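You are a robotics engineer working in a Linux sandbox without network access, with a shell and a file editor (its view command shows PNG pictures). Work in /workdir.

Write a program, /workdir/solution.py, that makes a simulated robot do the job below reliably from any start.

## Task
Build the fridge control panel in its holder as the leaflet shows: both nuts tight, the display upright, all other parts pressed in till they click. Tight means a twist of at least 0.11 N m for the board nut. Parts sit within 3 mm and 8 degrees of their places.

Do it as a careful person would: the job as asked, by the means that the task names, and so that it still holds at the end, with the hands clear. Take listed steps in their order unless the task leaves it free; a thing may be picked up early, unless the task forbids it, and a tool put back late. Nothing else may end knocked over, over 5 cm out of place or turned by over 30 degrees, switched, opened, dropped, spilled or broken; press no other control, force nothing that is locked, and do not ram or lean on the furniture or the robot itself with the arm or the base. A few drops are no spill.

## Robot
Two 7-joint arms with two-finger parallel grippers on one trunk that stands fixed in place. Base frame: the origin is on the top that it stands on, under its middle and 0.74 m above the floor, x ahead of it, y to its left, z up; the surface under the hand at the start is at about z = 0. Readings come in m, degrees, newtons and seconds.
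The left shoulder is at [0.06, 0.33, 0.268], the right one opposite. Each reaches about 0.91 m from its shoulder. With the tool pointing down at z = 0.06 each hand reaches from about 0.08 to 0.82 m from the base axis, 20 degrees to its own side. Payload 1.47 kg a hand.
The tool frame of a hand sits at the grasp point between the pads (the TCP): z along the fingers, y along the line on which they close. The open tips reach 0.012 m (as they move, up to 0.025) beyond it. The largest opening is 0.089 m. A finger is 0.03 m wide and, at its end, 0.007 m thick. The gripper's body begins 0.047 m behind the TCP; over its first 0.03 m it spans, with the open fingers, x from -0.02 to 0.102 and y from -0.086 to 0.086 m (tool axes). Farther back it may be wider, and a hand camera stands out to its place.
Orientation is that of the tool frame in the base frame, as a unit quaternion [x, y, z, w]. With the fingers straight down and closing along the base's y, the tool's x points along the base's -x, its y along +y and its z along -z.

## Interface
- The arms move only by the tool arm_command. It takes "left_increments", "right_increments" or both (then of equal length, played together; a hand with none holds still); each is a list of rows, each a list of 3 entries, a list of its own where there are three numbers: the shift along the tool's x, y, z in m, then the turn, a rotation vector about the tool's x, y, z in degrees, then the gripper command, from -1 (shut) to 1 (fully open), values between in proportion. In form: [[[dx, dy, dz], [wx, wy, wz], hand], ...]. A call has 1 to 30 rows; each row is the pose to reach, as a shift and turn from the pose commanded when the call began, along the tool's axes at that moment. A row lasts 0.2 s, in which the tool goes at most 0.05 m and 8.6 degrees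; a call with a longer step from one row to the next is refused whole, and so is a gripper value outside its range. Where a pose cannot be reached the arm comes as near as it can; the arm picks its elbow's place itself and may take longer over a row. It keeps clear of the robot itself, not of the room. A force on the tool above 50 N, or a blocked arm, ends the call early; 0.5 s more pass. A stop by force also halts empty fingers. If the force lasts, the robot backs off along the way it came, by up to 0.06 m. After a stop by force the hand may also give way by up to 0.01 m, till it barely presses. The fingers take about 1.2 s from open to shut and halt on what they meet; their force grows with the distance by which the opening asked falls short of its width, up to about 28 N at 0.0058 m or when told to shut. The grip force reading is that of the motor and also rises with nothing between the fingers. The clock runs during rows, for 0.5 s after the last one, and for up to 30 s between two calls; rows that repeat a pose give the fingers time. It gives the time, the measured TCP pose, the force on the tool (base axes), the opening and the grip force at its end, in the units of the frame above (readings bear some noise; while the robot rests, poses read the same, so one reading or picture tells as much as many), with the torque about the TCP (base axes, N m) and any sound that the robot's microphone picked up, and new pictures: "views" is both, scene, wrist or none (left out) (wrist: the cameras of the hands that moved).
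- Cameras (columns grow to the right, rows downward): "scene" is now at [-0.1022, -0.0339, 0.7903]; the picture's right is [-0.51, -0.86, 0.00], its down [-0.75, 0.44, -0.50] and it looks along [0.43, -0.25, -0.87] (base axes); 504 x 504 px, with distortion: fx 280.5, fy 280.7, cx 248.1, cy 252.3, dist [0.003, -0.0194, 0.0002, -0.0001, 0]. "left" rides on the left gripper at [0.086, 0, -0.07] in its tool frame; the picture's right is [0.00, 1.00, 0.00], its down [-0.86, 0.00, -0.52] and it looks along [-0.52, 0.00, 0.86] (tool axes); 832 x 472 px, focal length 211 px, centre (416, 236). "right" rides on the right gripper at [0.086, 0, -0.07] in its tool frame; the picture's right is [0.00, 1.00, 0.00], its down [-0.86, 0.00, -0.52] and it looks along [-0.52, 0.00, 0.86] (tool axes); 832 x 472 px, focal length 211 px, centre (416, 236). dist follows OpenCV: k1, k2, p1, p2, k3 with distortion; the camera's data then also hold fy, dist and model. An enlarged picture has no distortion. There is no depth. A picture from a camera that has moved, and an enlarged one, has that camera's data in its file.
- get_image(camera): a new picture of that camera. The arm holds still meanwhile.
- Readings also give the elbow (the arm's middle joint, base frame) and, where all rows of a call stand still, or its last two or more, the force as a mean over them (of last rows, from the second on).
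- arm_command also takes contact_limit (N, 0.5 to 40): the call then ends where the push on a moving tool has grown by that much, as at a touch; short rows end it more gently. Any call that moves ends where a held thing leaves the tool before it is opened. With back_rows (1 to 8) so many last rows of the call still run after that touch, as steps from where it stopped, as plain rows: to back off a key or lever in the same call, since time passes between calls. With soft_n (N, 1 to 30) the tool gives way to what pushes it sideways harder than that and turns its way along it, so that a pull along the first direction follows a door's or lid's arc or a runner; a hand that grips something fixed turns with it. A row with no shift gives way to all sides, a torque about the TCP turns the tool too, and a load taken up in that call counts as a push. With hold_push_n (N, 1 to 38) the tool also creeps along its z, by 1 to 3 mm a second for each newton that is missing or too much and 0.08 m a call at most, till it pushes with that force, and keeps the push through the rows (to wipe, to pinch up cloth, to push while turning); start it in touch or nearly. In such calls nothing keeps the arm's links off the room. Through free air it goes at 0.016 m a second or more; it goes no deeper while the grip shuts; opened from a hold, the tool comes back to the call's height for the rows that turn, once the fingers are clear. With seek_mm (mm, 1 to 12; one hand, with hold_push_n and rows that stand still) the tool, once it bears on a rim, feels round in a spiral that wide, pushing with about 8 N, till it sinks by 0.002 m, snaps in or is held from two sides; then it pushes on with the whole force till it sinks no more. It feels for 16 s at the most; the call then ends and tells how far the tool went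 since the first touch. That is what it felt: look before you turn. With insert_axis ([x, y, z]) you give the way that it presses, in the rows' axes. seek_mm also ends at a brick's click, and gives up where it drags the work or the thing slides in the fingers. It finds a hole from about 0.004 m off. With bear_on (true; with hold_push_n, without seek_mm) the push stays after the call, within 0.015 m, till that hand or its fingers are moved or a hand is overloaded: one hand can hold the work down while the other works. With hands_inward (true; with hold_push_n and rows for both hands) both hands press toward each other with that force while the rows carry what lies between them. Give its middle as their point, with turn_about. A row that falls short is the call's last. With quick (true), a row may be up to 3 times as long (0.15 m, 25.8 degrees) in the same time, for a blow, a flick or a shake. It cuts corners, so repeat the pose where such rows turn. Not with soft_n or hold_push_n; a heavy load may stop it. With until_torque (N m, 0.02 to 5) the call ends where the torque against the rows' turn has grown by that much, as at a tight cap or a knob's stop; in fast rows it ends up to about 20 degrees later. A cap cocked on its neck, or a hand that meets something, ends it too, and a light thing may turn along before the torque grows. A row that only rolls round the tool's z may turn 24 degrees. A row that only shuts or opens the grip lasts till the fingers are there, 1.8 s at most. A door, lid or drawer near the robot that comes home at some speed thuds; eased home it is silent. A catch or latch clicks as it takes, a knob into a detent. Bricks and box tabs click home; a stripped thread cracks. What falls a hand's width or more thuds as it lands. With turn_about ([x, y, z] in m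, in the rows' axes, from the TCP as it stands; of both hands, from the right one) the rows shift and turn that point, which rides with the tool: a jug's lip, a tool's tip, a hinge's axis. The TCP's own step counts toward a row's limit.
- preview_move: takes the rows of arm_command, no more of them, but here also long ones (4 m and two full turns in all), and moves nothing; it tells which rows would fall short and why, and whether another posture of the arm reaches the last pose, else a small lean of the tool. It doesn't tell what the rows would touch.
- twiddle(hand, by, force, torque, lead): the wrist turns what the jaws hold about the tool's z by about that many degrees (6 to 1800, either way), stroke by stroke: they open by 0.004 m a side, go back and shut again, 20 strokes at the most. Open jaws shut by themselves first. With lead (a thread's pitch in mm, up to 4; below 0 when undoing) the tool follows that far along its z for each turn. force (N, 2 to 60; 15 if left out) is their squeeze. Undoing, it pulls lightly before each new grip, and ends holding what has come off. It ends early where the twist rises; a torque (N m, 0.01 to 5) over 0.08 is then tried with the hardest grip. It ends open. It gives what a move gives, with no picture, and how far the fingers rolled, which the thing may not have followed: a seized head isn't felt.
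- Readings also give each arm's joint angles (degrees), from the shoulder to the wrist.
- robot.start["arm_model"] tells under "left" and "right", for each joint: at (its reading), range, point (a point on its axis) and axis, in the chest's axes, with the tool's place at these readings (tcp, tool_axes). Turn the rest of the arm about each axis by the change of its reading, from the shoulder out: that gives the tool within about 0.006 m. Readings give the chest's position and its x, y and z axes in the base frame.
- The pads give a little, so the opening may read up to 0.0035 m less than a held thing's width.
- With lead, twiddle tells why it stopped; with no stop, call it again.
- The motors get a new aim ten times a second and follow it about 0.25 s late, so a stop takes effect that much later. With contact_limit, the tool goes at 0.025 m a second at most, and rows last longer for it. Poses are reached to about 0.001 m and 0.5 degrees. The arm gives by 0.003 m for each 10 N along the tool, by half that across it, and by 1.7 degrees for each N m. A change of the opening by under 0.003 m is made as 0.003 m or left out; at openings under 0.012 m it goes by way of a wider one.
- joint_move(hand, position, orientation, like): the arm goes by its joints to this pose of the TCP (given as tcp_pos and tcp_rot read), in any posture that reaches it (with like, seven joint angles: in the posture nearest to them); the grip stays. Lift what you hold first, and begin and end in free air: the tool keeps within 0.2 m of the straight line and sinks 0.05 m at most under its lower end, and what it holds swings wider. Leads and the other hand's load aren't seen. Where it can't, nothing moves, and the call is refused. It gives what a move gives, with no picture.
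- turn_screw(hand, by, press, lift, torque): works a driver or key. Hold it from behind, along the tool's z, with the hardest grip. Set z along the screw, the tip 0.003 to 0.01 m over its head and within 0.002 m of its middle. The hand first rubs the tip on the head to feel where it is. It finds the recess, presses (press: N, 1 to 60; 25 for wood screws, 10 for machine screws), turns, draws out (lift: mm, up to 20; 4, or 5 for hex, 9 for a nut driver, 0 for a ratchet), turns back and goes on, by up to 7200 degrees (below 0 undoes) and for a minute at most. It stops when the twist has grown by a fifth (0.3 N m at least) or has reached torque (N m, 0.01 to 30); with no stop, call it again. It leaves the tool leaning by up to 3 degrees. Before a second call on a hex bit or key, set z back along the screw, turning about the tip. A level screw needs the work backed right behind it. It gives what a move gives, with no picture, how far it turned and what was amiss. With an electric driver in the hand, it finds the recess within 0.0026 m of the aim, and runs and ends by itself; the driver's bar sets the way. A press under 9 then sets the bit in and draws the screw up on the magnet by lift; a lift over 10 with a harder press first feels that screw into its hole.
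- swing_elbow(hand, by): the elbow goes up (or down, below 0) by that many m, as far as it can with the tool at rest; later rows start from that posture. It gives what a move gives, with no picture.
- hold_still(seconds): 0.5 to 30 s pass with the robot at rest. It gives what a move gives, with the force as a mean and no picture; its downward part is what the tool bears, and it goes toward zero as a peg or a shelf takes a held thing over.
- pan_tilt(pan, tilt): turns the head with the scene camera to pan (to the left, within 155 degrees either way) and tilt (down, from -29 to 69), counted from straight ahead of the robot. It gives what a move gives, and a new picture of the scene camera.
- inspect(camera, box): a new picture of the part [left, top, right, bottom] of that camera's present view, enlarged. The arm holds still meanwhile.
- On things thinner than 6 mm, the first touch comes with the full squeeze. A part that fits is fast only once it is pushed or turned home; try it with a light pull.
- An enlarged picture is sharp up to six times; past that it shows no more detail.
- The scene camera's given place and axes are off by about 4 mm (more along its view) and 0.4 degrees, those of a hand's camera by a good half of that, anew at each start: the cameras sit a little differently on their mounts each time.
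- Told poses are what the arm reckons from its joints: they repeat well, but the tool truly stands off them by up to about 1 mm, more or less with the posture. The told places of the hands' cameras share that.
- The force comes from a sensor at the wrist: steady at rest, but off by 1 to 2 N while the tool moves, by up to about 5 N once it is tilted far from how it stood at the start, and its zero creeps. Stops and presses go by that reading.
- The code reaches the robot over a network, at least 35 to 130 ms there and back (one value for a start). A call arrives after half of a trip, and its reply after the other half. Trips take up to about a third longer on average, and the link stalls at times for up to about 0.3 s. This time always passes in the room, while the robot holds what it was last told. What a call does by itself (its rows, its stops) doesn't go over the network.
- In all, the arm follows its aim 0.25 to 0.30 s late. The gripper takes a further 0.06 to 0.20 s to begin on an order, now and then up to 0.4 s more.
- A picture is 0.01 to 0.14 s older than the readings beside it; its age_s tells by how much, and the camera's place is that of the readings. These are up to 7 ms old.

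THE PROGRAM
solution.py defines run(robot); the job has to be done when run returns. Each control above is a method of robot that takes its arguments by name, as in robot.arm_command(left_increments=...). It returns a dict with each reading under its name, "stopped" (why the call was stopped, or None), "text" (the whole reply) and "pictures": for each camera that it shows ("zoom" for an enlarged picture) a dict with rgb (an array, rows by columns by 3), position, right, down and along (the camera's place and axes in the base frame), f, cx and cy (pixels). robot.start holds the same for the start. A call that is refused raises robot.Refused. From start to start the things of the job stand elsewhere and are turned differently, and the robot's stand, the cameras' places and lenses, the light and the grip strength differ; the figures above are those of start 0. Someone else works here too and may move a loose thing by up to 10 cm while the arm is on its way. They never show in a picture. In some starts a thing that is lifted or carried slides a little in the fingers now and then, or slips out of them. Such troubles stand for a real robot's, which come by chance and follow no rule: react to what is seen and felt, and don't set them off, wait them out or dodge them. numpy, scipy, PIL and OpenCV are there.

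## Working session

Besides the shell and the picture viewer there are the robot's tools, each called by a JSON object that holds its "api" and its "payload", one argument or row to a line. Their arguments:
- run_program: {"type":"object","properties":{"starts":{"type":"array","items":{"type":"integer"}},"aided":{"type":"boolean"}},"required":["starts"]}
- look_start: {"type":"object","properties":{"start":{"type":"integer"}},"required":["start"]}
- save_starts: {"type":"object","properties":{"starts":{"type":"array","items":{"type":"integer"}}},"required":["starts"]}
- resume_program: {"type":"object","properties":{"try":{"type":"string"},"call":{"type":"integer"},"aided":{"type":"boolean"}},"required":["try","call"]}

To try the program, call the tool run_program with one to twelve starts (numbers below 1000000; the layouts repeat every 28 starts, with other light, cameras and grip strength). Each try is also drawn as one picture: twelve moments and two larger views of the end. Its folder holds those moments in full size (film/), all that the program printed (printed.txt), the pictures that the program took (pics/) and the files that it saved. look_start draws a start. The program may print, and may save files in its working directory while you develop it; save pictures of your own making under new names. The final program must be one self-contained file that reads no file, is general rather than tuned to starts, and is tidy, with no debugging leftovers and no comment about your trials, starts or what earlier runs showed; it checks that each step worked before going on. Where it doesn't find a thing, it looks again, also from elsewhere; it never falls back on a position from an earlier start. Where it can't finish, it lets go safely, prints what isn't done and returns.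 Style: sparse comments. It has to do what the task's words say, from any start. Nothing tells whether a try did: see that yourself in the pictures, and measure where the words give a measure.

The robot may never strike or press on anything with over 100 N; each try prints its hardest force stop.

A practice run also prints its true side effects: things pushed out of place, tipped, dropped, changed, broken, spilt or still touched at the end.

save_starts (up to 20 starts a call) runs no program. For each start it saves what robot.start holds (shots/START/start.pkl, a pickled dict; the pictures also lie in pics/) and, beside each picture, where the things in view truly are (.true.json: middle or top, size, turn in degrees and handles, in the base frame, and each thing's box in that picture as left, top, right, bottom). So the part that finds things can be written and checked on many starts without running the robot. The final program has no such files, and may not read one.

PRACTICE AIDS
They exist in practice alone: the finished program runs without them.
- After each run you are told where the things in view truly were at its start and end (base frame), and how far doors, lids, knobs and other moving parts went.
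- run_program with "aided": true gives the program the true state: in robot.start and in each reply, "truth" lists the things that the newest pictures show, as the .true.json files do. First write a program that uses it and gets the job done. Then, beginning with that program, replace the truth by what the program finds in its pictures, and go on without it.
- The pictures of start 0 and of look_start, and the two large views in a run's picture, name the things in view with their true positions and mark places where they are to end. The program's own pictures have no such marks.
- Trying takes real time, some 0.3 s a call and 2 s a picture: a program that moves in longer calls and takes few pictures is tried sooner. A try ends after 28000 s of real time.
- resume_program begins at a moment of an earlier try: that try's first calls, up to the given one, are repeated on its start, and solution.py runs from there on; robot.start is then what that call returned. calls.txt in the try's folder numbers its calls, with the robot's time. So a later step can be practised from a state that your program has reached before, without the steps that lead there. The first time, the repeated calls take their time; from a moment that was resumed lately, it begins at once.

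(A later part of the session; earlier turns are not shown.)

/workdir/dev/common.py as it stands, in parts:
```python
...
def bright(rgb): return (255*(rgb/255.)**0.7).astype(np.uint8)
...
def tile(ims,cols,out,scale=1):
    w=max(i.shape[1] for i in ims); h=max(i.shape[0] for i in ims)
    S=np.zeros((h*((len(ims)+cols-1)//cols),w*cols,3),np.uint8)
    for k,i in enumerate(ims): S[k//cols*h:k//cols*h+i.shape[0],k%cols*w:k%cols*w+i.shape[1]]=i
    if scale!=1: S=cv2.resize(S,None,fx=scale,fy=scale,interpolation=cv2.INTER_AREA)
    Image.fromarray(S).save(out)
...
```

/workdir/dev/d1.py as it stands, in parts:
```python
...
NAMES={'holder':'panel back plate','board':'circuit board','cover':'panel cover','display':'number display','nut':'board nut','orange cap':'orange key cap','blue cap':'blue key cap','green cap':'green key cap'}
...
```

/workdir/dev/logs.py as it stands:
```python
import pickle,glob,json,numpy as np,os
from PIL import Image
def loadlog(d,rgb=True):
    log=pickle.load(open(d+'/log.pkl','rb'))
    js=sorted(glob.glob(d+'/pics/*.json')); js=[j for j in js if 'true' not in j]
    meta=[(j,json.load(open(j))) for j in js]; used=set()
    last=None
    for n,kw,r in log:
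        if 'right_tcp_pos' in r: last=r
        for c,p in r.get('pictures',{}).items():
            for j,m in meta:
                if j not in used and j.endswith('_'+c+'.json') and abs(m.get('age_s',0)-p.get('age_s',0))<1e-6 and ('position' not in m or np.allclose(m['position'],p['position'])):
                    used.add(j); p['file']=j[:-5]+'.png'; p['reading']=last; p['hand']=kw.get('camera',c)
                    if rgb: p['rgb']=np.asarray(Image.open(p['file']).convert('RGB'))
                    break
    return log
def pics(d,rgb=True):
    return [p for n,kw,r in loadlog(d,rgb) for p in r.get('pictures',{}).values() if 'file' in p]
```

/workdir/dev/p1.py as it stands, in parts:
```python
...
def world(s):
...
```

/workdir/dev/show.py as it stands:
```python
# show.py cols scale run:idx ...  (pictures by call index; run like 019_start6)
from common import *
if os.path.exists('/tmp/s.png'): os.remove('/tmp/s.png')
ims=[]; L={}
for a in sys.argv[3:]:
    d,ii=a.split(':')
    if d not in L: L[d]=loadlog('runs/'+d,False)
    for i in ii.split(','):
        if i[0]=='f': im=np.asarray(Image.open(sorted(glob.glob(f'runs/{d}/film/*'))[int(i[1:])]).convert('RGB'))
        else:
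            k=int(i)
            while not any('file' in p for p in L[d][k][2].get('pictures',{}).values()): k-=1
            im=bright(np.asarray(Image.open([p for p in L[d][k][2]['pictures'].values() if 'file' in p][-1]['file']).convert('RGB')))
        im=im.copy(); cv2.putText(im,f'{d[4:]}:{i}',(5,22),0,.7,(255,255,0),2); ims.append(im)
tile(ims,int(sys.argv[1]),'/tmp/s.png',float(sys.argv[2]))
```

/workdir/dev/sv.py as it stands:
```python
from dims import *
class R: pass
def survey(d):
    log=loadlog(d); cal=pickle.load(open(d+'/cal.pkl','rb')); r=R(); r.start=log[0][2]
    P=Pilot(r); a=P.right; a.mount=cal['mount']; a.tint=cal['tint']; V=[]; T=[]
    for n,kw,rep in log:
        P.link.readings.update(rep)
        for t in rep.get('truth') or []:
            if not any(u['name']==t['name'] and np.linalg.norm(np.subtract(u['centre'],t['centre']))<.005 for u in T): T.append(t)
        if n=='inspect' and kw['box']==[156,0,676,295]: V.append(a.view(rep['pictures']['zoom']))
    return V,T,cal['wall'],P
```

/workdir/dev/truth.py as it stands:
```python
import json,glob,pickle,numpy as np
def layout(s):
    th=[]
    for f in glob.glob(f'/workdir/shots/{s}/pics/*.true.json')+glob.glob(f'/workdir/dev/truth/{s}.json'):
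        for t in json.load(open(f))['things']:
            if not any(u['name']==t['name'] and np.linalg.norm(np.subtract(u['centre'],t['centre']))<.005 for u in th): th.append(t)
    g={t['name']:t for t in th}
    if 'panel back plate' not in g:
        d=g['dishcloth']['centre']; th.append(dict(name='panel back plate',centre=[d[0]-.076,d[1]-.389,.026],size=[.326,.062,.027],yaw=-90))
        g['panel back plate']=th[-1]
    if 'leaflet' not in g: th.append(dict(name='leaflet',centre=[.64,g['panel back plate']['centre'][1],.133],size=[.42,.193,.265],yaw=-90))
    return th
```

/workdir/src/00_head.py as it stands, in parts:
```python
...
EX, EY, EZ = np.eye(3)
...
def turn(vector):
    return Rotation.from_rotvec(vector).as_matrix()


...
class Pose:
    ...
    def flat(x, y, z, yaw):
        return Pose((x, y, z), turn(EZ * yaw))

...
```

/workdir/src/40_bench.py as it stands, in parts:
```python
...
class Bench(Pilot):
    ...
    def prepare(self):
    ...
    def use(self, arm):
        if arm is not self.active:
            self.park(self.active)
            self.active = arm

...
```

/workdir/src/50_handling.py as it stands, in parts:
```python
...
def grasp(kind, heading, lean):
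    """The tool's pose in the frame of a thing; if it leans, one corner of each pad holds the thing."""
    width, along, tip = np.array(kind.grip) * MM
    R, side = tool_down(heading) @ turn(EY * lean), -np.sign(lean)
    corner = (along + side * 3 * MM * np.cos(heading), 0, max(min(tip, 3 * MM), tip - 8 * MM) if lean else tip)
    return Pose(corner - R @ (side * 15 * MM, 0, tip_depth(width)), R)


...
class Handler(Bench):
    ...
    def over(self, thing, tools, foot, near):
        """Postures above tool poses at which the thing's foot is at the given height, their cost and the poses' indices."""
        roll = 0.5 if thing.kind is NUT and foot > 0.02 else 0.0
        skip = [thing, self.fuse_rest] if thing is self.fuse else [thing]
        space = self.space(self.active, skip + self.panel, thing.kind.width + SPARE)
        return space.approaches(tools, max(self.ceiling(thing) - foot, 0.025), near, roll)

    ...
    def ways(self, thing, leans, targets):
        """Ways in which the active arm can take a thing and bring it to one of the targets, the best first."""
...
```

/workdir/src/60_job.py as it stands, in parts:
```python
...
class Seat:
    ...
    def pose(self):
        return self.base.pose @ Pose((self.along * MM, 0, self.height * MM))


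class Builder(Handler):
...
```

```bash
cd /workdir; ls runs/019_start6 runs/019_start6/film; cat runs/019_start6/printed.txt | tail -30 | cut -c1-400; tail -22 runs/019_start6/trace.txt | cut -c1-220; cat > /tmp/n2.py <<'E'
import sys; sys.path.insert(0,'dev')
from common import *
d=sys.argv[1]; a,b=int(sys.argv[2]),int(sys.argv[3])
L=loadlog('runs/'+d,False)
for i,(n,kw,r) in enumerate(L):
    if a<=i<=b:
        if 'right_tcp_pos' not in r: print(i,n); continue
        print(i,n,{k:v for k,v in kw.items() if 'incre' not in k and k not in('position','orientation','like')},len(kw.get('right_increments',[])),'t%.1f'%r['time'],np.array(r['right_tcp_pos'])*1e3,'F',np.array(r['right_contact_force']),'M',np.array(r['right_moment']),'o%.1f'%(r['right_opening']*1e3),'q7',r['right_joint angles'][6],(r['stopped'] or '')[:40],r.get('heard'))
E
python /tmp/n2.py 019_start6 76 84; python /tmp/n2.py 019_start6 101 120
```

```text
runs/019_start6:
calls.txt
film
film.png
log.pkl
pics
printed.txt
solution.py
trace.txt

runs/019_start6/film:
00_0s.png
01_18s.png
02_38s.png
03_52s.png
04_68s.png
05_88s.png
06_106s.png
07_125s.png
08_150s.png
09_166s.png
10_203s.png
11_237s.png
Stopped, because a nut is not tight. Not fitted: nut, nut, fuse, buzzer, relay, display, cover, orange cap, blue cap, green cap.
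  55 t76   fit measure_hold board s0.85 n632 d[ 0. -0.  0.] r[-0.2 -0.  -0. ]  TRUE err[-0.8 -0.6  0.8] yaw0.3 tilt0 z[0.042, 0.068]
  57 t82 sink 2.0 of 18 F[-0.1 -0.5  0.6]
  60 t85   refine board s0.87 n827 d[-1.5 -0.5  0.2] tilt0.7  TRUE err[-1.  -0.   0.2] yaw0.3 tilt0 z[0.026, 0.052]
  67 t95   best nut s0.92 m0.00 n106 d[-0.1  1.   0. ] tilt0.0  TRUE err[ 0.5  0.5 -0.5] yaw0.0 tilt0 z[0.0, 0.011]
  69 t98 sink 0.1 of 18 F[-0.1 -0.1  0.2]
  71 t102 take == nut right o19.6 lean0 q[ -7. -11.  21. 153.   6.  37.  38.]
  73 t104   fit measure_hold nut s0.94 n61 d[0.5 0.  0. ] r[-0.  0. -0.]  TRUE err[ 0.8  0.2 -0.4] yaw0.0 tilt0 z[0.065, 0.076]
  73 t104   fit aim board s0.85 n59 d[-0.1  0.9  0. ] r[0.  0.  0.1]  TRUE err[-0.2  0.2  0. ] yaw0.3 tilt0 z[0.026, 0.052]
  73 t104   fit aim pin/plate s0.74 n32 d[0.2 0.9 0. ] r[0. 0. 0.] 
  76 t106   fit measure_hold nut s0.93 n74 d[-0.1 -0.   0. ] r[-0. -0. -0.]  TRUE err[ 0.6  1.  -0.7] yaw0.0 tilt0 z[0.044, 0.055]
  76 t106   fit aim board s0.79 n58 d[-0.2 -0.4  0. ] r[0.  0.  0.1]  TRUE err[-0.6  0.4  0. ] yaw0.5 tilt0 z[0.026, 0.052]
  78 t109 sink 5.1 of 15 F[-0.3 -0.1  0.2]
 103 t209 STOP arm_command stopped in row 22 (right hand): the torque grew by the amount asked; the commanded pose is now the measured one
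 107 t214 stroke 96 7 0.1 True sum 2112
 108 t220 stroke 36 2 0.17 False sum 2148
 109 t224 STOP arm_command stopped in row 13 (right hand): the torque grew by the amount asked; the commanded pose is now the measured one
 111 t226 stroke 36 2 0.17 True sum 2184
 112 t228 screw True
 117 t236 sink 7.0 of 15 F[-1.8 -0.7  4.8]
 117 t236 touch 5.0
 117 t236 RAISE fit GiveUp a nut is not tight
 118 t237 recover 
76 inspect
77 arm_command {} 1 t106.5 [ 315.7 -303.    71.2] F [-0.3 -0.4 -0.1] M [ 0.04 -0.05  0.01] o19.6 q7 81.4  None
78 arm_command {'contact_limit': 3} 16 t109.3 [ 315.5 -303.    61.3] F [-0.3 -0.1  0.2] M [ 0.04 -0.02  0.  ] o19.6 q7 81.6 stopped in row 12 (right hand): the forc None
79 arm_command {} 7 t111.4 [ 315.9 -303.2   61.2] F [ 0.  -0.8  0. ] M [ 0.07 -0.03 -0.02] o19.6 q7 124.3  None
80 arm_command {} 3 t113.0 [ 315.9 -303.2   61.2] F [-0.2 -0.3  0.3] M [ 0.04 -0.04  0.  ] o25.6 q7 124.2  None
81 arm_command {} 1 t113.8 [ 314.9 -302.8   57.7] F [-0.3 -0.5  0.3] M [ 0.06 -0.06  0.  ] o25.6 q7 124.3  None
82 arm_command {'until_torque': 0.1} 12 t117.5 [ 315.8 -302.5   59.1] F [0.  1.4 3.1] M [ 0.08 -0.01  0.02] o19.3 q7 125.4  None
83 arm_command {'until_torque': 0.1} 12 t121.3 [ 315.6 -302.6   58.8] F [-0.9 -0.5  3.3] M [ 0.11 -0.03  0.02] o20.0 q7 125.2  None
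84 arm_command {'until_torque': 0.1} 12 t125.2 [ 315.7 -302.5   59.3] F [-1.  -0.9  3.2] M [ 0.03 -0.01  0.01] o20.0 q7 125.0  None
101 arm_command {'until_torque': 0.1} 22 t197.3 [ 315.6 -302.9   59.5] F [-1.1 -0.3  3.6] M [ 0.   -0.02  0.  ] o19.6 q7 126.4  None
102 arm_command {'until_torque': 0.1} 22 t203.2 [ 315.9 -302.7   59.2] F [-1.1  0.3  3.6] M [0.02 0.   0.  ] o20.0 q7 126.8  None
103 arm_command {'until_torque': 0.1} 22 t209.3 [ 317.  -302.5   60. ] F [0.4 6.8 1.5] M [-0.07 -0.2  -0.08] o20.0 q7 122.2 stopped in row 22 (right hand): the torq None
104 arm_command {} 3 t211.1 [ 316.6 -301.9   60.6] F [-0.3 -0.1  0. ] M [ 0.01 -0.06 -0.02] o25.9 q7 122.3  None
105 arm_command {} 1 t211.9 [ 314.8 -303.7   57. ] F [-0.1 -0.1  0.3] M [ 0.01 -0.02 -0.02] o25.9 q7 126.7  None
106 arm_command {} 1 t212.7 [ 316.1 -302.8   59.4] F [-0.2 -0.2  0.4] M [ 0.03 -0.03 -0.02] o25.9 q7 127.2  None
107 arm_command {} 1 t213.5 [ 315.9 -303.1   59.3] F [-0.2 -0.3  0.3] M [ 0.04 -0.03 -0.02] o25.9 q7 126.9  None
108 arm_command {'until_torque': 0.17} 24 t219.6 [ 316.  -302.6   59.8] F [-1.  -0.5  2. ] M [-0.05 -0.03 -0.03] o20.0 q7 127.3  None
109 arm_command {'until_torque': 0.17} 24 t223.6 [ 315.6 -302.5   60.4] F [-0.2  0.1  1.8] M [-0.05 -0.05 -0.08] o19.3 q7 106.4 stopped in row 13 (right hand): the torq None
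110 arm_command {} 3 t225.0 [ 315.5 -302.5   60.3] F [-0.2  0.   0.2] M [-0.01 -0.04 -0.01] o25.2 q7 106.2  None
111 arm_command {} 4 t226.4 [ 316.5 -302.8   59.9] F [-0.4  0.   0.2] M [-0.01 -0.06 -0.01] o25.2 q7 127.0  None
112 arm_command {} 3 t227.6 [ 316.1 -302.6   59.6] F [-0.5  0.1  0.3] M [-0.01 -0.08 -0.01] o25.2 q7 126.9  None
113 arm_command {} 4 t229.0 [ 315.5 -302.2   96.6] F [-0.5  0.1 -0.1] M [-0.01 -0.07 -0.02] o25.2 q7 126.7  None
114 arm_command {} 3 t230.6 [ 315.6 -302.2   96.5] F [-0.5  0.1  0.1] M [-0.01 -0.07 -0.03] o0.0 q7 126.7  None
115 joint_move {'hand': 'right'} 0 t232.4 [ 314.1 -302.6   96.3] F [-0.3  0.1  0.4] M [-0.01 -0.04 -0.02] o0.0 q7 79.6  None
116 arm_command {} 1 t233.2 [ 315.  -302.6   77.3] F [-0.5  0.   0.2] M [ 0.   -0.06 -0.02] o0.0 q7 79.7  None
117 arm_command {'contact_limit': 2} 16 t235.7 [ 315.4 -302.6   69.3] F [-1.8 -0.7  4.8] M [-0.08  0.   -0.01] o0.0 q7 79.7 stopped in row 9 (right hand): the force None
118 arm_command {} 3 t236.9 [ 314.9 -302.3   95.9] F [-0.3  0.   0. ] M [ 0.01 -0.05 -0.01] o0.0 q7 79.6  None
```

```bash
cd /workdir; python - <<'E'
from PIL import Image
import numpy as np
ims=[Image.open(f'runs/019_start6/film/{n}.png').convert('RGB') for n in ('07_125s','08_150s','09_166s','10_203s','11_237s')]
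print(ims[0].size)
w,h=ims[0].size
S=Image.new('RGB',(w*3,h*2))
for k,i in enumerate(ims): S.paste(i,(k%3*w,k//3*h))
S.thumbnail((1700,1200)); S.save('/tmp/s.png')
E
```

```text
(640, 400)
```

View /tmp/s.png

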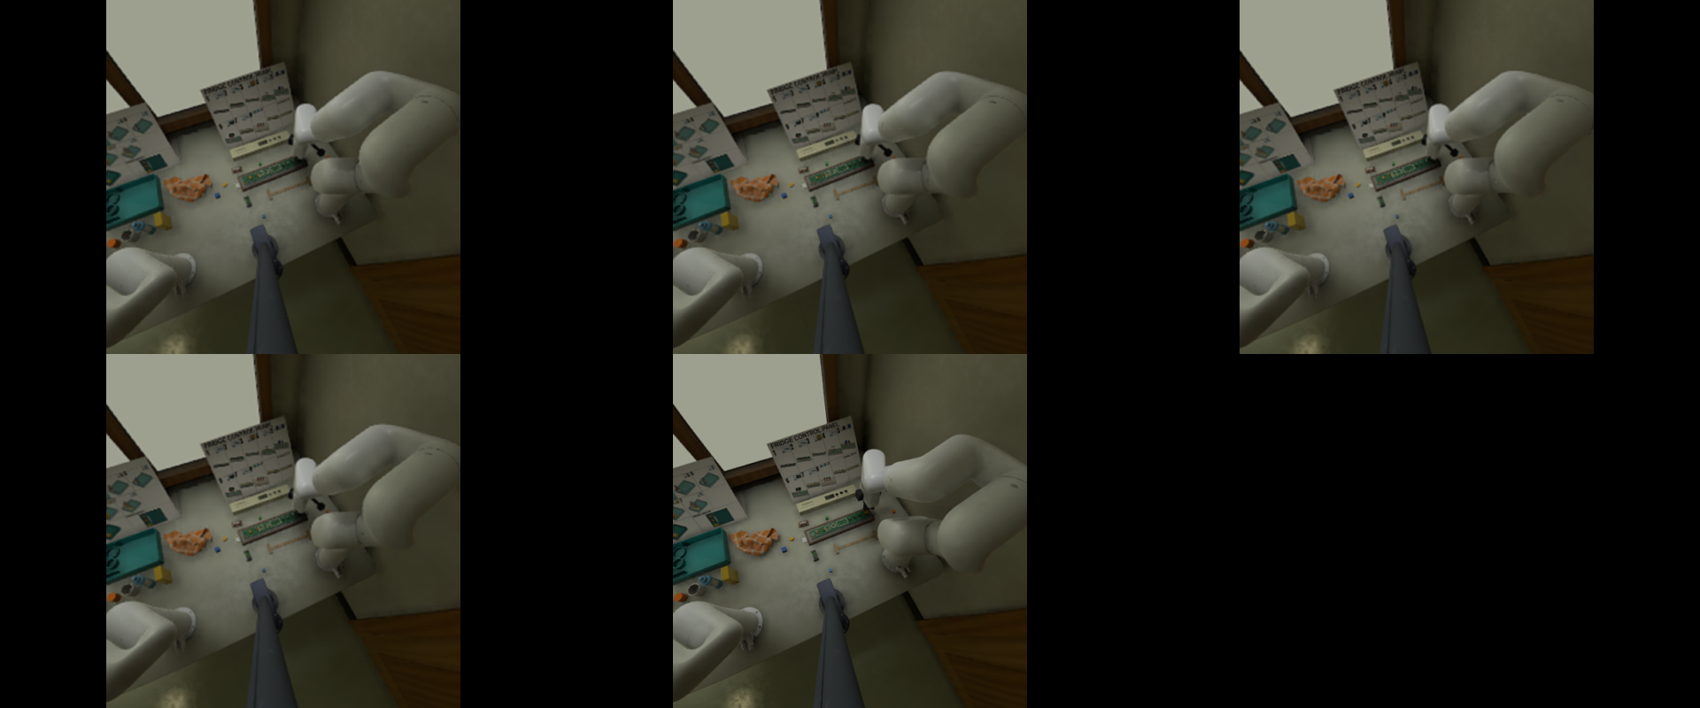

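```bash
cd /workdir; grep -n "survey" runs/019_start11/trace.txt | cut -c1-700; grep -n -A26 "best buzzer" runs/019_start11/trace.txt | head -44 | cut -c1-200; cat dev/p1.py dev/p2.py; grep "== board" runs/019_*/trace.txt | cut -c1-160
```

```text
1:  29 t38 survey holder[ 316.1 -164.3    0. ] board[ 216.5 -138.6   12.6] cover[ 481. -165.    0.] fuse rest[411.1  44.2   0. ] fuse[410.4  44.1  11.8] display[ 403.2 -194.5    0. ] relay[  72.  -122.6    0. ] nut[415.7 -89.2   0. ] nut[ 235.  -354.4    0. ] orange cap[ 377.7 -348.5    0. ] blue cap[ 173.9 -334.2    0. ] green cap[ 416.7 -140.3    0. ] buzzer[502.7  35.6   0. ] wall-0.508 leaflet[ 533.1 -173.5    0. ]
68: 271 t573   best buzzer s0.98 m0.00 n70 d[-1.1  0.4  0. ] tilt0.0  TRUE err[-0.4  0.  -0.5] yaw0.0 tilt0 z[0.0, 0.017]
69- 273 t576 sink 0.5 of 18 F[-0.2 -0.2 -0.2]
70- 275 t580 take == buzzer right o16.0 lean0 q[ 40.  28.  -0. 102.   0.  50. 100.]
71- 278 t583   fit measure_hold buzzer s0.95 n21 d[0. 0. 0.] r[ 0. -0.  0.]  TRUE err[-0.4  0.2 -0.1] yaw0.0 tilt0 z[0.064, 0.081]
72- 278 t583   fit aim board s0.97 n235 d[-2.8  0.2  0. ] r[ 0.  0. -0.]  TRUE err[-0.2  0.2  0. ] yaw0.2 tilt0 z[0.026, 0.052]
73- 282 t586   fit measure_hold buzzer s0.66 n36 d[0.9 0.1 0. ] r[-0.  0.  0.]  TRUE err[ 0.2 -1.  -0.5] yaw0.0 tilt0 z[0.038, 0.055]
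74- 282 t586   fit aim board s0.93 n169 d[-0.   0.1  0. ] r[ 0.  0. -0.]  TRUE err[-0.1  0.2  0. ] yaw0.2 tilt0 z[0.026, 0.052]
75- 287 t591 sink 5.1 of 10 F[-0.3  0.   0.1]
76- 290 t593   fit measure_hold buzzer s0.63 n37 d[-0.   0.1  0. ] r[-0.  0.  0.]  TRUE err[-0.2 -0.3 -0.3] yaw0.0 tilt0 z[0.038, 0.055]
77- 290 t593   fit aim board s0.94 n169 d[0.1 0.2 0. ] r[0. 0. 0.]  TRUE err[0.1 0.1 0. ] yaw0.2 tilt0 z[0.026, 0.052]
78- 295 t599 sink 4.7 of 10 F[-0.3  0.   0. ]
79- 300 t602   fit measure_hold buzzer s0.67 n37 d[-0.   0.1  0. ] r[ 0. -0.  0.]  TRUE err[ 0.6 -1.   0.3] yaw0.0 tilt0 z[0.038, 0.055]
80- 300 t602   fit aim board s0.93 n167 d[-0.2  0.2  0. ] r[ 0.  0. -0.]  TRUE err[0.3 0.2 0. ] yaw0.2 tilt0 z[0.026, 0.052]
81- 305 t608 sink 2.8 of 10 F[-0.4 -0.3  1. ]
82- 307 t612 HEARD snap
83- 308 t612 push True ((9, 16),)
84- 311 t616   refine buzzer s0.70 n70 d[0.1 1.7 0. ] tilt0.0  TRUE err[ 0.3  2.  -0.5] yaw0.0 tilt0 z[0.029, 0.046]
85- 316 t625   best relay s0.87 m0.00 n136 d[-1.3 -1.1  0. ] tilt0.0  TRUE err[-0.4 -0.7  0. ] yaw0.4 tilt0 z[0.0, 0.018]
86- 318 t628 sink 0.8 of 18 F[-0.2 -0.2 -1.3]
87- 320 t632 take == relay right o19.9 lean25 q[  41.    2.   12.  150. -150.  -46.   35.]
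88- 323 t638 sink 4.9 of 16 F[ 0.1 -0.1 -1.5]
89- 325 t642 put_down 
90- 328 t646   best relay s0.87 m0.00 n136 d[-0.4 -0.3  0. ] tilt0.0  TRUE err[-0.4 -0.3  0. ] yaw0.1 tilt0 z[0.0, 0.018]
91- 332 t651 sink 0.1 of 18 F[-0.4  0.2 -1.6]
92- 334 t655 take == relay right o19.9 lean25 q[  43.   10.    2.  139. -158.  -51.   28.]
93- 338 t660 sink 4.6 of 16 F[-0.1  0.  -0.9]
94- 340 t664 put_down 
# offline planner test: which tier does each part need, per layout
from common import *
from truth import layout
import time
from d1 import NAMES
class R: pass
def world(s):
    r=R(); r.start=pickle.load(open(f'/workdir/shots/{s}/start.pkl','rb')); B=Builder(r); T=layout(s); used=[]
    for th in B.things:
        ts=[t for t in T if t['name']==NAMES.get(th.kind.name,th.kind.name) and not any(t is u for u in used)]
        if not ts: print(s,'no',th.kind.name); continue
        t=ts[0]; used.append(t); z=0 if th.kind not in (BOARD,FUSE) else (.012 if th.kind is FUSE else max(t['centre'][2]-.013,0))
        th.pose=Pose.flat(*t['centre'][:2],z,np.radians(t['yaw']))
    t=[t for t in T if t['name']=='leaflet'][0]; B.leaflet=Pose.flat(*t['centre'][:2],0,np.radians(t['yaw']))@Pose((0,-.095,0))
    B.wall=B.holder.pose.p[1]-.35; B.furnish()
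    B.clutter=Clutter.__new__(Clutter); B.clutter.low=np.zeros(2); B.clutter.gaps=np.ones((2,2))
    def put(arm,q,opening=None):
        p,Rm=(v[0] for v in arm.chain.tcp(q[None])); B.link.readings.update({arm.side+'_tcp_pos':p,arm.side+'_tcp_rot':Rotation.from_matrix(Rm).as_quat(),arm.side+'_joint angles':np.degrees(q)}); B.n+=1
    B.n=0
    for a in (B.left,B.right):
        a.swing=lambda q,a=a:put(a,q)
    return B
if __name__=='__main__':
  for s in map(int,sys.argv[1:]):
    B=world(s); B.use(B.right); out=[]; t0=time.time()
    for th,seat in B.seats.items():
        if not th.pose: th.pose=seat.pose; th.fitted=True; continue
        kind=th.kind; tag='NONE'
        for arm,leans in itertools.product((B.right,B.left),LEANS[kind is FUSE:]):
            direct=kind.long or kind is FUSE or (arm is B.right and leans==LEANS[0]); B.use(arm)
            ways=B.ways(th,leans,[seat.pose] if direct else B.stages(th))
            if ways:
                w=ways[0]; B.link.readings[arm.side+'_opening']=kind.width+SPARE; B.n=0
                try:
                    w=ways[B.travel(arm,B.space(arm,air=.005),[w.first for w in ways])]; n1=B.n; B.n=0
                    B.held,B.hold=th,w.grasp.inv(); B.link.readings[arm.side+'_opening']=kind.width
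                    B.bring([seat.pose] if direct else B.stages(th),w.last); B.held=None
                    tag=('' if arm is B.right else 'LEFT')+('' if leans==LEANS[kind is FUSE] else f'L{leans[0]}')+('f' if abs(w.first[4])>1.6 else '')+('F' if abs(w.last[4])>1.6 else '')+f':{n1}+{B.n}'
                except Trouble as e: tag='ERR '+str(e); B.held=None
                break
        out.append(f'{kind.name[:4]}{tag}'); th.pose=seat.pose; th.fitted=True
    print(s,round(time.time()-t0),' '.join(out),flush=True)
from p1 import *
for s,k in ((0,'blue cap'),(14,'blue cap'),(3,'nut')):
    B=world(s); th=[t for t in B.things if t.pose and t.kind.name==k][-1]; B.board.pose=B.seats[B.board].pose; B.board.fitted=True
    for arm in (B.right,B.left):
        B.use(arm); sp=B.space(arm,[th]+B.panel,th.kind.width+SPARE); out=[]
        for lean in (0,25,-20,-35,45,60):
            picks=[th.pose@Pose(R=turn(EZ*y))@grasp(th.kind,0,np.radians(lean)) for y in np.arange(24)*np.pi/12]
            hc=sp.hand_clearance(np.array([p.p for p in picks]),np.array([p.R for p in picks]))
            q,i=sp.postures(picks,arm.joints); q2,c,i2=sp.approaches(picks,.06,arm.joints)
            out.append(f'{lean}: hand {(hc>0).sum()} post {len(set(i))} appr {len(set(i2))} '+(f'c{c.min():.1f}' if len(c) else ''))
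        print(s,arm.side,' | '.join(out))
runs/019_start1/trace.txt:  47 t69 take == board right o30.1 lean0 q[ 76. -15.   6. 160.   3.  34.  -7.]
runs/019_start1/trace.txt:  74 t108 take == board right o30.1 lean0 q[ 60. -16.  20. 161.   9.  34.  -5.]
runs/019_start11/trace.txt:  48 t70 take == board right o30.0 lean1 q[ 32. -31.  25. 171.  19.  40. -41.]
runs/019_start2/trace.txt:  44 t67 take == board right o30.0 lean20 q[ 22. -39.  25. 174.  -1.  55. -52.]
runs/019_start20/trace.txt:  43 t62 take == board right o29.9 lean0 q[ 37. -21.  40. 162.  23.  37. 151.]
runs/019_start6/trace.txt:  47 t70 take == board right o30.1 lean0 q[ 146.   23. -120.  157. -148.  -40.   92.]
```

```bash
cd /workdir; sed -n 2,12p runs/019_start1/trace.txt | cut -c1-200;  sed -n 2,12p runs/019_start2/trace.txt | cut -c1-200; cat > /tmp/b1.py <<'E'
import sys; sys.path.insert(0,'dev')
from common import *
L=loadlog('runs/019_start11',False)
ims=[]
for k in (271,278,282,311):
    while not L[k][2].get('pictures'): k-=1
    p=list(L[k][2]['pictures'].values())[0]; im=np.asarray(Image.open(p['file']).convert('RGB')); print(k,im.shape,p['f'])
    ims.append((255*(im/255.)**0.55).astype(np.uint8))
tile(ims,2,'/tmp/s.png',1)
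E
python /tmp/b1.py
```

```text
  38 t55   fit measure_plate pin/plate s0.68 n490 d[0.7 2.2 0.5] r[ 0.   0.  -0.1] 
  42 t62   best board s0.87 m0.98 n861 d[ 2.1  0.5 -0. ] tilt0.4  TRUE err[0.7 1.  0.6] yaw0.0 tilt0 z[0.0, 0.026]
  45 t65 sink 0.2 of 18 F[-0.1 -0.1  0.3]
  47 t69 take == board right o30.1 lean0 q[ 76. -15.   6. 160.   3.  34.  -7.]
  48 t70 STOP joint_move stopped (right hand): the held thing left the tool; the commanded pose is now the measured one
  48 t70 RAISE fit Trouble the right arm was stopped on its way
  50 t73 recover 
  54 t79 search board [118.6 -30.1   0.6] TRUE err[-2.1  1.1  0.6] yaw-0.1 tilt0 z[0.0, 0.026]
  63 t93   fit measure_plate pin/plate s0.71 n488 d[-0.  -0.1  0.4] r[0. 0. 0.] 
  67 t99   best board s0.86 m0.98 n865 d[ 2.   0.3 -0.1] tilt0.3  TRUE err[0.6 1.1 0.5] yaw-0.2 tilt0 z[0.0, 0.026]
  72 t104 sink 0.4 of 18 F[0.  0.  0.3]
  34 t53   fit measure_plate pin/plate s0.72 n458 d[-2.5 -1.7  0. ] r[ 0.   0.  -0.1] 
  38 t60   best board s0.90 m0.99 n774 d[-1.5 -1.9  0.3] tilt1.0  TRUE err[-0.  -1.5 -0.4] yaw0.6 tilt0 z[0.012, 0.038]
  42 t64 sink 0.1 of 18 F[ 0.   0.  -0.1]
  44 t67 take == board right o30.0 lean20 q[ 22. -39.  25. 174.  -1.  55. -52.]
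  45 t69 STOP joint_move stopped (right hand): the held thing left the tool; the commanded pose is now the measured one
  45 t69 RAISE fit Trouble the right arm was stopped on its way
  46 t71 recover 
  77 t187 RAISE search GiveUp the board is nowhere to be seen
  77 t187 recover 
271 (472, 832, 3) 1118.4
278 (472, 832, 3) 1005.5
282 (472, 832, 3) 995.4Traceback (most recent call last):
  File "/tmp/b1.py", line 7, in <module>
    p=list(L[k][2]['pictures'].values())[0]; im=np.asarray(Image.open(p['file']).convert('RGB')); print(k,im.shape,p['f'])
                                                                      ~^^^^^^^^
KeyError: 'file'
```

View /tmp/s.png

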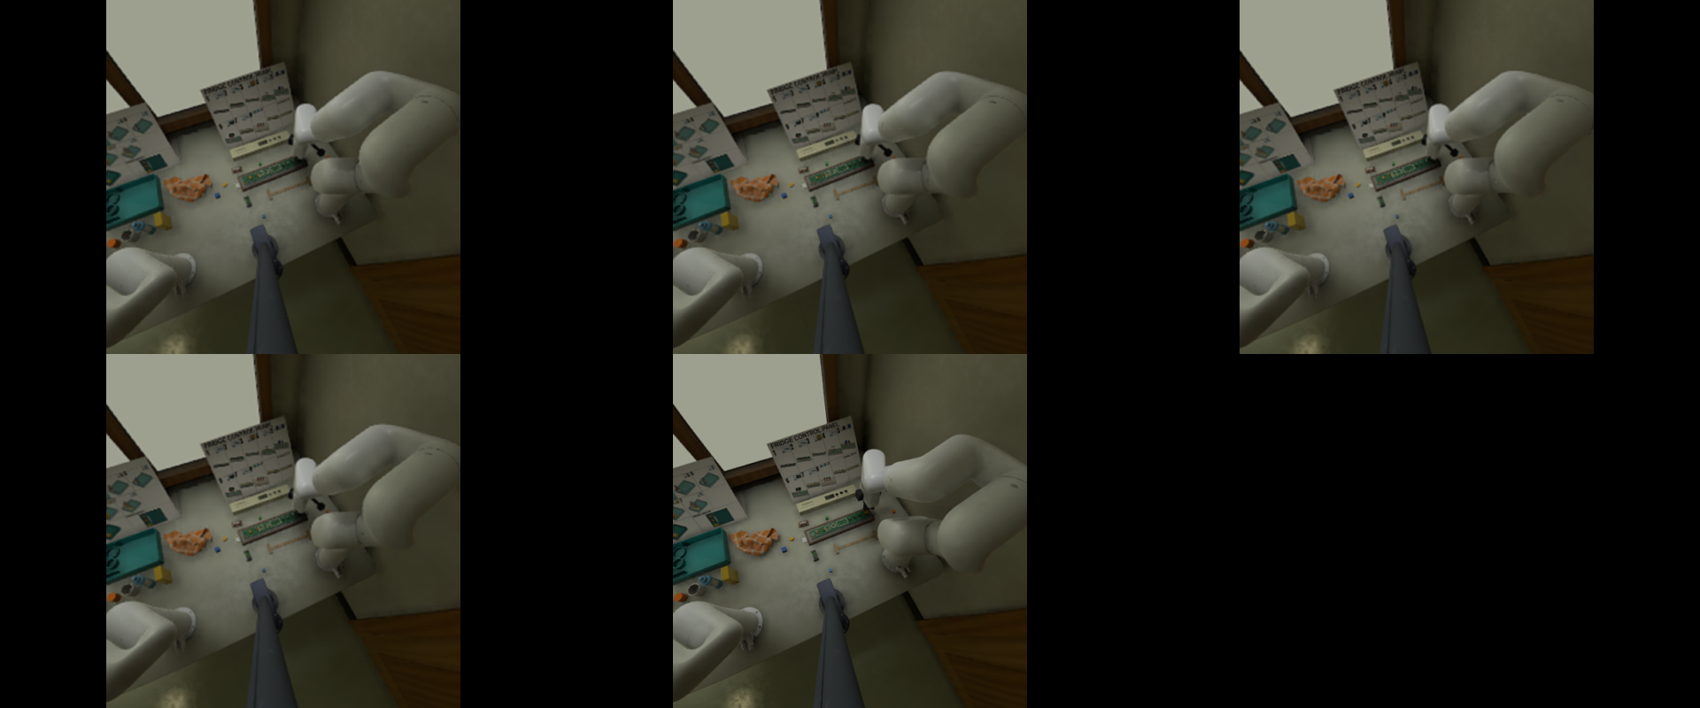

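```bash
cd /workdir; python dev/show.py 2 1 019_start11:271,278,282 019_start20:275
```

```text
(no output)
```

View /tmp/s.png

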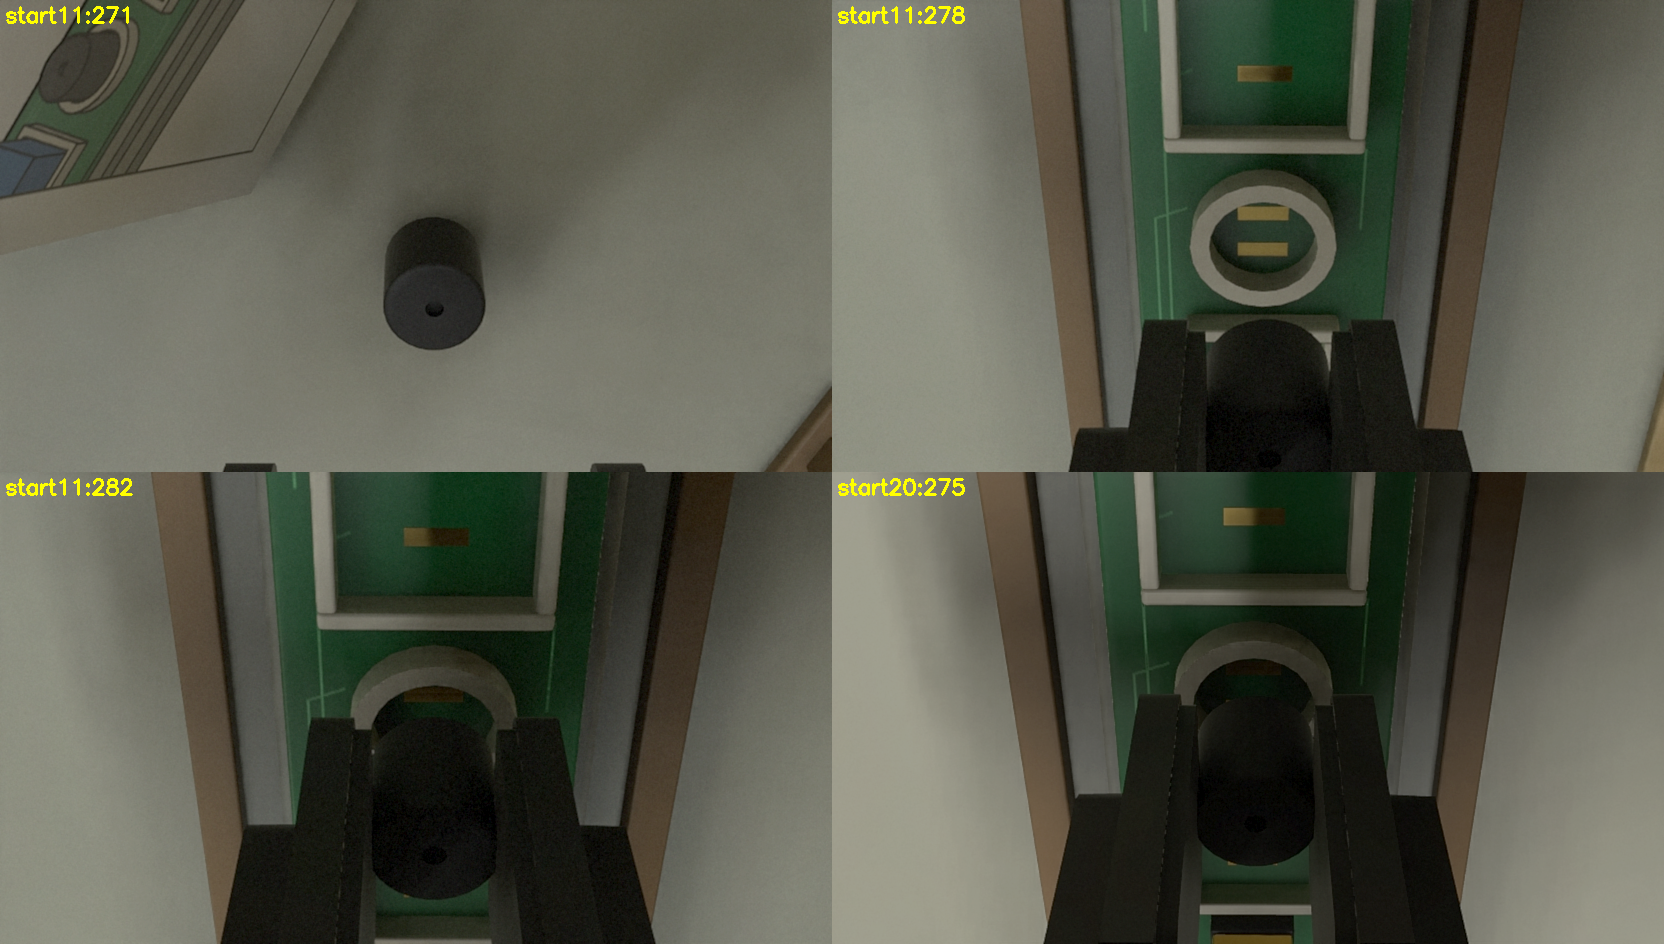

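```bash
cd /workdir; cat dev/truth.py
python - <<'E'
import sys; sys.path.insert(0,'dev')
from common import *
from truth import layout
from d1 import NAMES
own=set(NAMES.values())|{'fuse','fuse rest','relay','buzzer'}
for s in range(28):
    T=layout(s); h=[t for t in T if t['name']=='panel back plate'][0]['centre']
    o=[t for t in T if t['name'] not in own and 'leaflet' not in t['name'] and t['centre'][1]<h[1]+.46 and t['centre'][2]>-.01 and t['centre'][0]<.7]
    print(s,' '.join(f"{t['name']}({t['centre'][0]*100:.0f},{(t['centre'][1]-h[1])*100:.0f},h{t['foot_top_z'][1]*1e3:.0f})" for t in o if t.get('foot_top_z') and t['foot_top_z'][1]>.02))
E
```

```text
import json,glob,pickle,numpy as np
def layout(s):
    th=[]
    for f in glob.glob(f'/workdir/shots/{s}/pics/*.true.json')+glob.glob(f'/workdir/dev/truth/{s}.json'):
        for t in json.load(open(f))['things']:
            if not any(u['name']==t['name'] and np.linalg.norm(np.subtract(u['centre'],t['centre']))<.005 for u in th): th.append(t)
    g={t['name']:t for t in th}
    if 'panel back plate' not in g:
        d=g['dishcloth']['centre']; th.append(dict(name='panel back plate',centre=[d[0]-.076,d[1]-.389,.026],size=[.326,.062,.027],yaw=-90))
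        g['panel back plate']=th[-1]
    if 'leaflet' not in g: th.append(dict(name='leaflet',centre=[.64,g['panel back plate']['centre'][1],.133],size=[.42,.193,.265],yaw=-90))
    return th
0 
1 
2 
3 
4 
5 
6 
7 
8 
9 
10 
11 
12 
13 
14 
15 
16 
17 
18 
19 
20 
21 
22 
23 
24 
25 
26 
27 
```

```bash
cd /workdir; python - <<'E'
import sys; sys.path.insert(0,'dev')
from common import *
from truth import layout
from d1 import NAMES
own=set(NAMES.values())|{'fuse','fuse rest','relay','buzzer'}
print(layout(6)[0])
for s in range(28):
    T=layout(s); h=[t for t in T if t['name']=='panel back plate'][0]['centre']
    o=[t for t in T if t['name'] not in own and 'leaflet' not in t['name'] and t['centre'][1]<h[1]+.47 and t['centre'][2]>-.01 and t['centre'][0]<.7]
    print(s,' '.join(f"{t['name'][:12]}({t['centre'][0]*100:.0f},{(t['centre'][1]-h[1])*100:.0f},h{(t['centre'][2]+t['size'][2]/2)*1e3:.0f})" for t in o if t['centre'][2]+t['size'][2]/2>.015))
E
```

```text
{'name': 'circuit board', 'centre': [0.206, -0.202, 0.025], 'size': [0.3, 0.042, 0.026], 'yaw': -93.0, 'tilt': 0, 'foot_top_z': [0.012, 0.038], 'box': [215, 256, 277, 287]}Traceback (most recent call last):
  File "<stdin>", line 10, in <module>
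  File "<stdin>", line 10, in <genexpr>
KeyError: 'size'
```

```bash
cd /workdir; python - <<'E'
import sys; sys.path.insert(0,'dev')
from common import *
from truth import layout
from d1 import NAMES
own=set(NAMES.values())|{'fuse','fuse rest','relay','buzzer'}
top=lambda t:(t['centre'][2]+t['size'][2]/2) if 'size' in t else t['centre'][2]
for s in range(28):
    T=layout(s); h=[t for t in T if t['name']=='panel back plate'][0]['centre']
    o=[t for t in T if t['name'] not in own and 'leaflet' not in t['name'] and t['centre'][1]<h[1]+.47 and t['centre'][2]>-.01 and t['centre'][0]<.7]
    print(s,' '.join(f"{t['name'][:12]}({t['centre'][0]*100:.0f},{(t['centre'][1]-h[1])*100:.0f},h{top(t)*1e3:.0f})" for t in o if top(t)>.015))
E
```

```text
0 dishcloth(39,39,h16)
1 dishcloth(39,39,h16)
2 dishcloth(39,39,h16)
3 dishcloth(39,39,h16)
4 dishcloth(39,39,h16)
5 dishcloth(39,39,h16)
6 dishcloth(39,39,h16)
7 dishcloth(34,39,h16)
8 dishcloth(39,39,h16)
9 dishcloth(39,39,h16)
10 dishcloth(39,39,h16)
11 dishcloth(39,39,h16)
12 dishcloth(39,39,h16)
13 dishcloth(39,39,h16)
14 dishcloth(39,39,h16)
15 dishcloth(39,39,h16)
16 dishcloth(39,39,h16)
17 dishcloth(39,39,h16)
18 dishcloth(39,39,h16)
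19 dishcloth(39,39,h16)
20 dishcloth(39,39,h16)
21 dishcloth(39,39,h16)
22 dishcloth(39,39,h16)
23 dishcloth(39,39,h16)
24 dishcloth(39,39,h16)
25 dishcloth(39,39,h16)
26 dishcloth(39,39,h16)
27 dishcloth(39,39,h16)
```

```bash
cd /workdir; grep -n "== relay" runs/019_start11/trace.txt | sed -n '1,4p;20,22p' | cut -c1-120; cat > /tmp/r1.py <<'E'
import sys; sys.path.insert(0,'dev')
from p1 import *
B=world(11); B.use(B.right)
for th in list(B.seats)[:5]:
    th.pose=B.seats[th].pose; th.fitted=True
th=B.relay; print(th.pose.p,np.degrees(th.pose.yaw))
for xy in ((.072,-.1226),(.142,-.122),(.16,-.12),(.19,-.12),(.15,-.08)):
  for yaw in (0,.5,1):
    th.pose=Pose.flat(*xy,0,yaw)
    picks=[th.pose@Pose(R=turn(EZ*y))@grasp(th.kind,0,0) for y in np.arange(4)*np.pi/2]
    a=B.over(th,picks,0,B.right.joints); b=B.over(th,[B.seats[th].pose@grasp(th.kind,h,0) for h in (0,np.pi)],.029,B.right.joints)
    print(xy,yaw,len(a[0]),set(a[2]),len(b[0]),len(B.ways(th,(0,),[B.seats[th].pose])))
E
python /tmp/r1.py
```

```text
87: 320 t632 take == relay right o19.9 lean25 q[  41.    2.   12.  150. -150.  -46.   35.]
92: 334 t655 take == relay right o19.9 lean25 q[  43.   10.    2.  139. -158.  -51.   28.]
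97: 350 t678 take == relay right o19.9 lean25 q[  44.   11.    1.  139. -158.  -51.   27.]
102: 362 t698 take == relay right o19.9 lean25 q[  44.   10.    1.  139. -158.  -51.   27.]
182: 596 t1053 take == relay right o19.9 lean25 q[  46.   10.   -1.  139. -157.  -51.   27.]
187: 608 t1073 take == relay right o19.9 lean25 q[  46.   10.   -2.  139. -158.  -51.   27.]
192: 624 t1096 take == relay right o19.9 lean25 q[  47.   11.   -2.  139. -158.  -52.   27.]
[ 0.071 -0.123  0.   ] -96.00000000000001
(0.072, -0.1226) 0 0 set() 27 0
(0.072, -0.1226) 0.5 0 set() 27 0
(0.072, -0.1226) 1 0 set() 27 0
(0.142, -0.122) 0 0 set() 27 0
(0.142, -0.122) 0.5 0 set() 27 0
(0.142, -0.122) 1 0 set() 27 0
(0.16, -0.12) 0 0 set() 27 0
(0.16, -0.12) 0.5 0 set() 27 0
(0.16, -0.12) 1 0 set() 27 0
(0.19, -0.12) 0 12 {np.int64(0), np.int64(1), np.int64(2), np.int64(3)} 27 24
(0.19, -0.12) 0.5 9 {np.int64(0), np.int64(1), np.int64(3)} 27 18
(0.19, -0.12) 1 11 {np.int64(0), np.int64(1), np.int64(2), np.int64(3)} 27 22
(0.15, -0.08) 0 4 {np.int64(0), np.int64(1), np.int64(2), np.int64(3)} 27 8
(0.15, -0.08) 0.5 4 {np.int64(0), np.int64(1), np.int64(2), np.int64(3)} 27 8
(0.15, -0.08) 1 4 {np.int64(0), np.int64(1), np.int64(2), np.int64(3)} 27 8
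```

```bash
cd /workdir; cat > dev/rp.py <<'E'
# replay helper: B,L=replay('019_start2') runs prepare() on the logged replies; view(B,L,k) gives the view of call k
from common import *
class Fake:
    class Refused(Exception): pass
    def __init__(s,L): s.L=L; s.start=L[0][2]; s.k=0
    def __getattr__(s,n):
        def g(**kw):
            if n=='inspect':
                s.k+=1
                while s.L[s.k][0]!='inspect': s.k+=1
                last=[r for _,_,r in s.L[:s.k] if 'right_tcp_pos' in r][-1]
                return {**last,**s.L[s.k][2]}
            j=s.k+1
            while s.L[j][0]!='inspect': j+=1
            return {**[r for _,_,r in s.L[:j] if 'right_tcp_pos' in r][-1],'stopped':None}
        return g
def replay(d):
    f=f'/tmp/rp_{d}.pkl'; L=loadlog('/workdir/runs/'+d)
    for c,p in L[0][2]['pictures'].items():
        if 'rgb' not in p: p['rgb']=np.asarray(Image.open(glob.glob(f'/workdir/runs/{d}/pics/*_{c}.png')[0]).convert('RGB')) if glob.glob(f'/workdir/runs/{d}/pics/*_{c}.png') else np.zeros((472,832,3),np.uint8)
    B=Builder(Fake(L)); B.go=lambda *a:None
    B.prepare()
    return B,L
def view(B,L,k):
    while L[k][0]!='inspect': k-=1
    B.link.readings.update([r for _,_,r in L[:k] if 'right_tcp_pos' in r][-1])
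    return getattr(B,L[k][1]['camera']).view(L[k][2]['pictures']['zoom'])
def truth(L,k,name):
    return [t for t in [r for _,_,r in L[:k+1] if r.get('truth')][-1]['truth'] if t['name']==name]
E
cat > /tmp/r2.py <<'E'
import sys; sys.path.insert(0,'dev')
from rp import *
B,L=replay('019_start2'); print([(t.kind.name,t.pose.p) for t in B.things][:3],B.right.mount,B.right.tint)
ks=[k for k in range(47,78) if L[k][0]=='inspect']; print(ks, truth(L,ks[1],'circuit board'))
vs=[view(B,L,k) for k in ks]; tile([bright(v.rgb) for v in vs[:4]],2,'/tmp/s.png',1)
pickle.dump(vs,open('/tmp/vs2.pkl','wb'))
E
ls runs/019_start2/pics | head -5; python /tmp/r2.py
```

```text
000_left.json
000_left.png
000_right.json
000_right.png
000_scene.json
[('holder', array([ 0.3166, -0.2126,  0.    ])), ('board', array([ 0.2266, -0.2528,  0.0113])), ('cover', array([ 0.477 , -0.2112,  0.    ]))] [ 0.0029 -0.0042  0.0016 -0.0054  0.0034 -0.0025] [1.086  1.054  0.8601]
[51, 55, 59, 63, 65, 68, 71, 74, 77] [{'name': 'circuit board', 'centre': [0.263, -0.231, 0.033], 'size': [0.3, 0.042, 0.026], 'yaw': 36.0, 'tilt': 9, 'foot_top_z': [0.0, 0.066]}]
```

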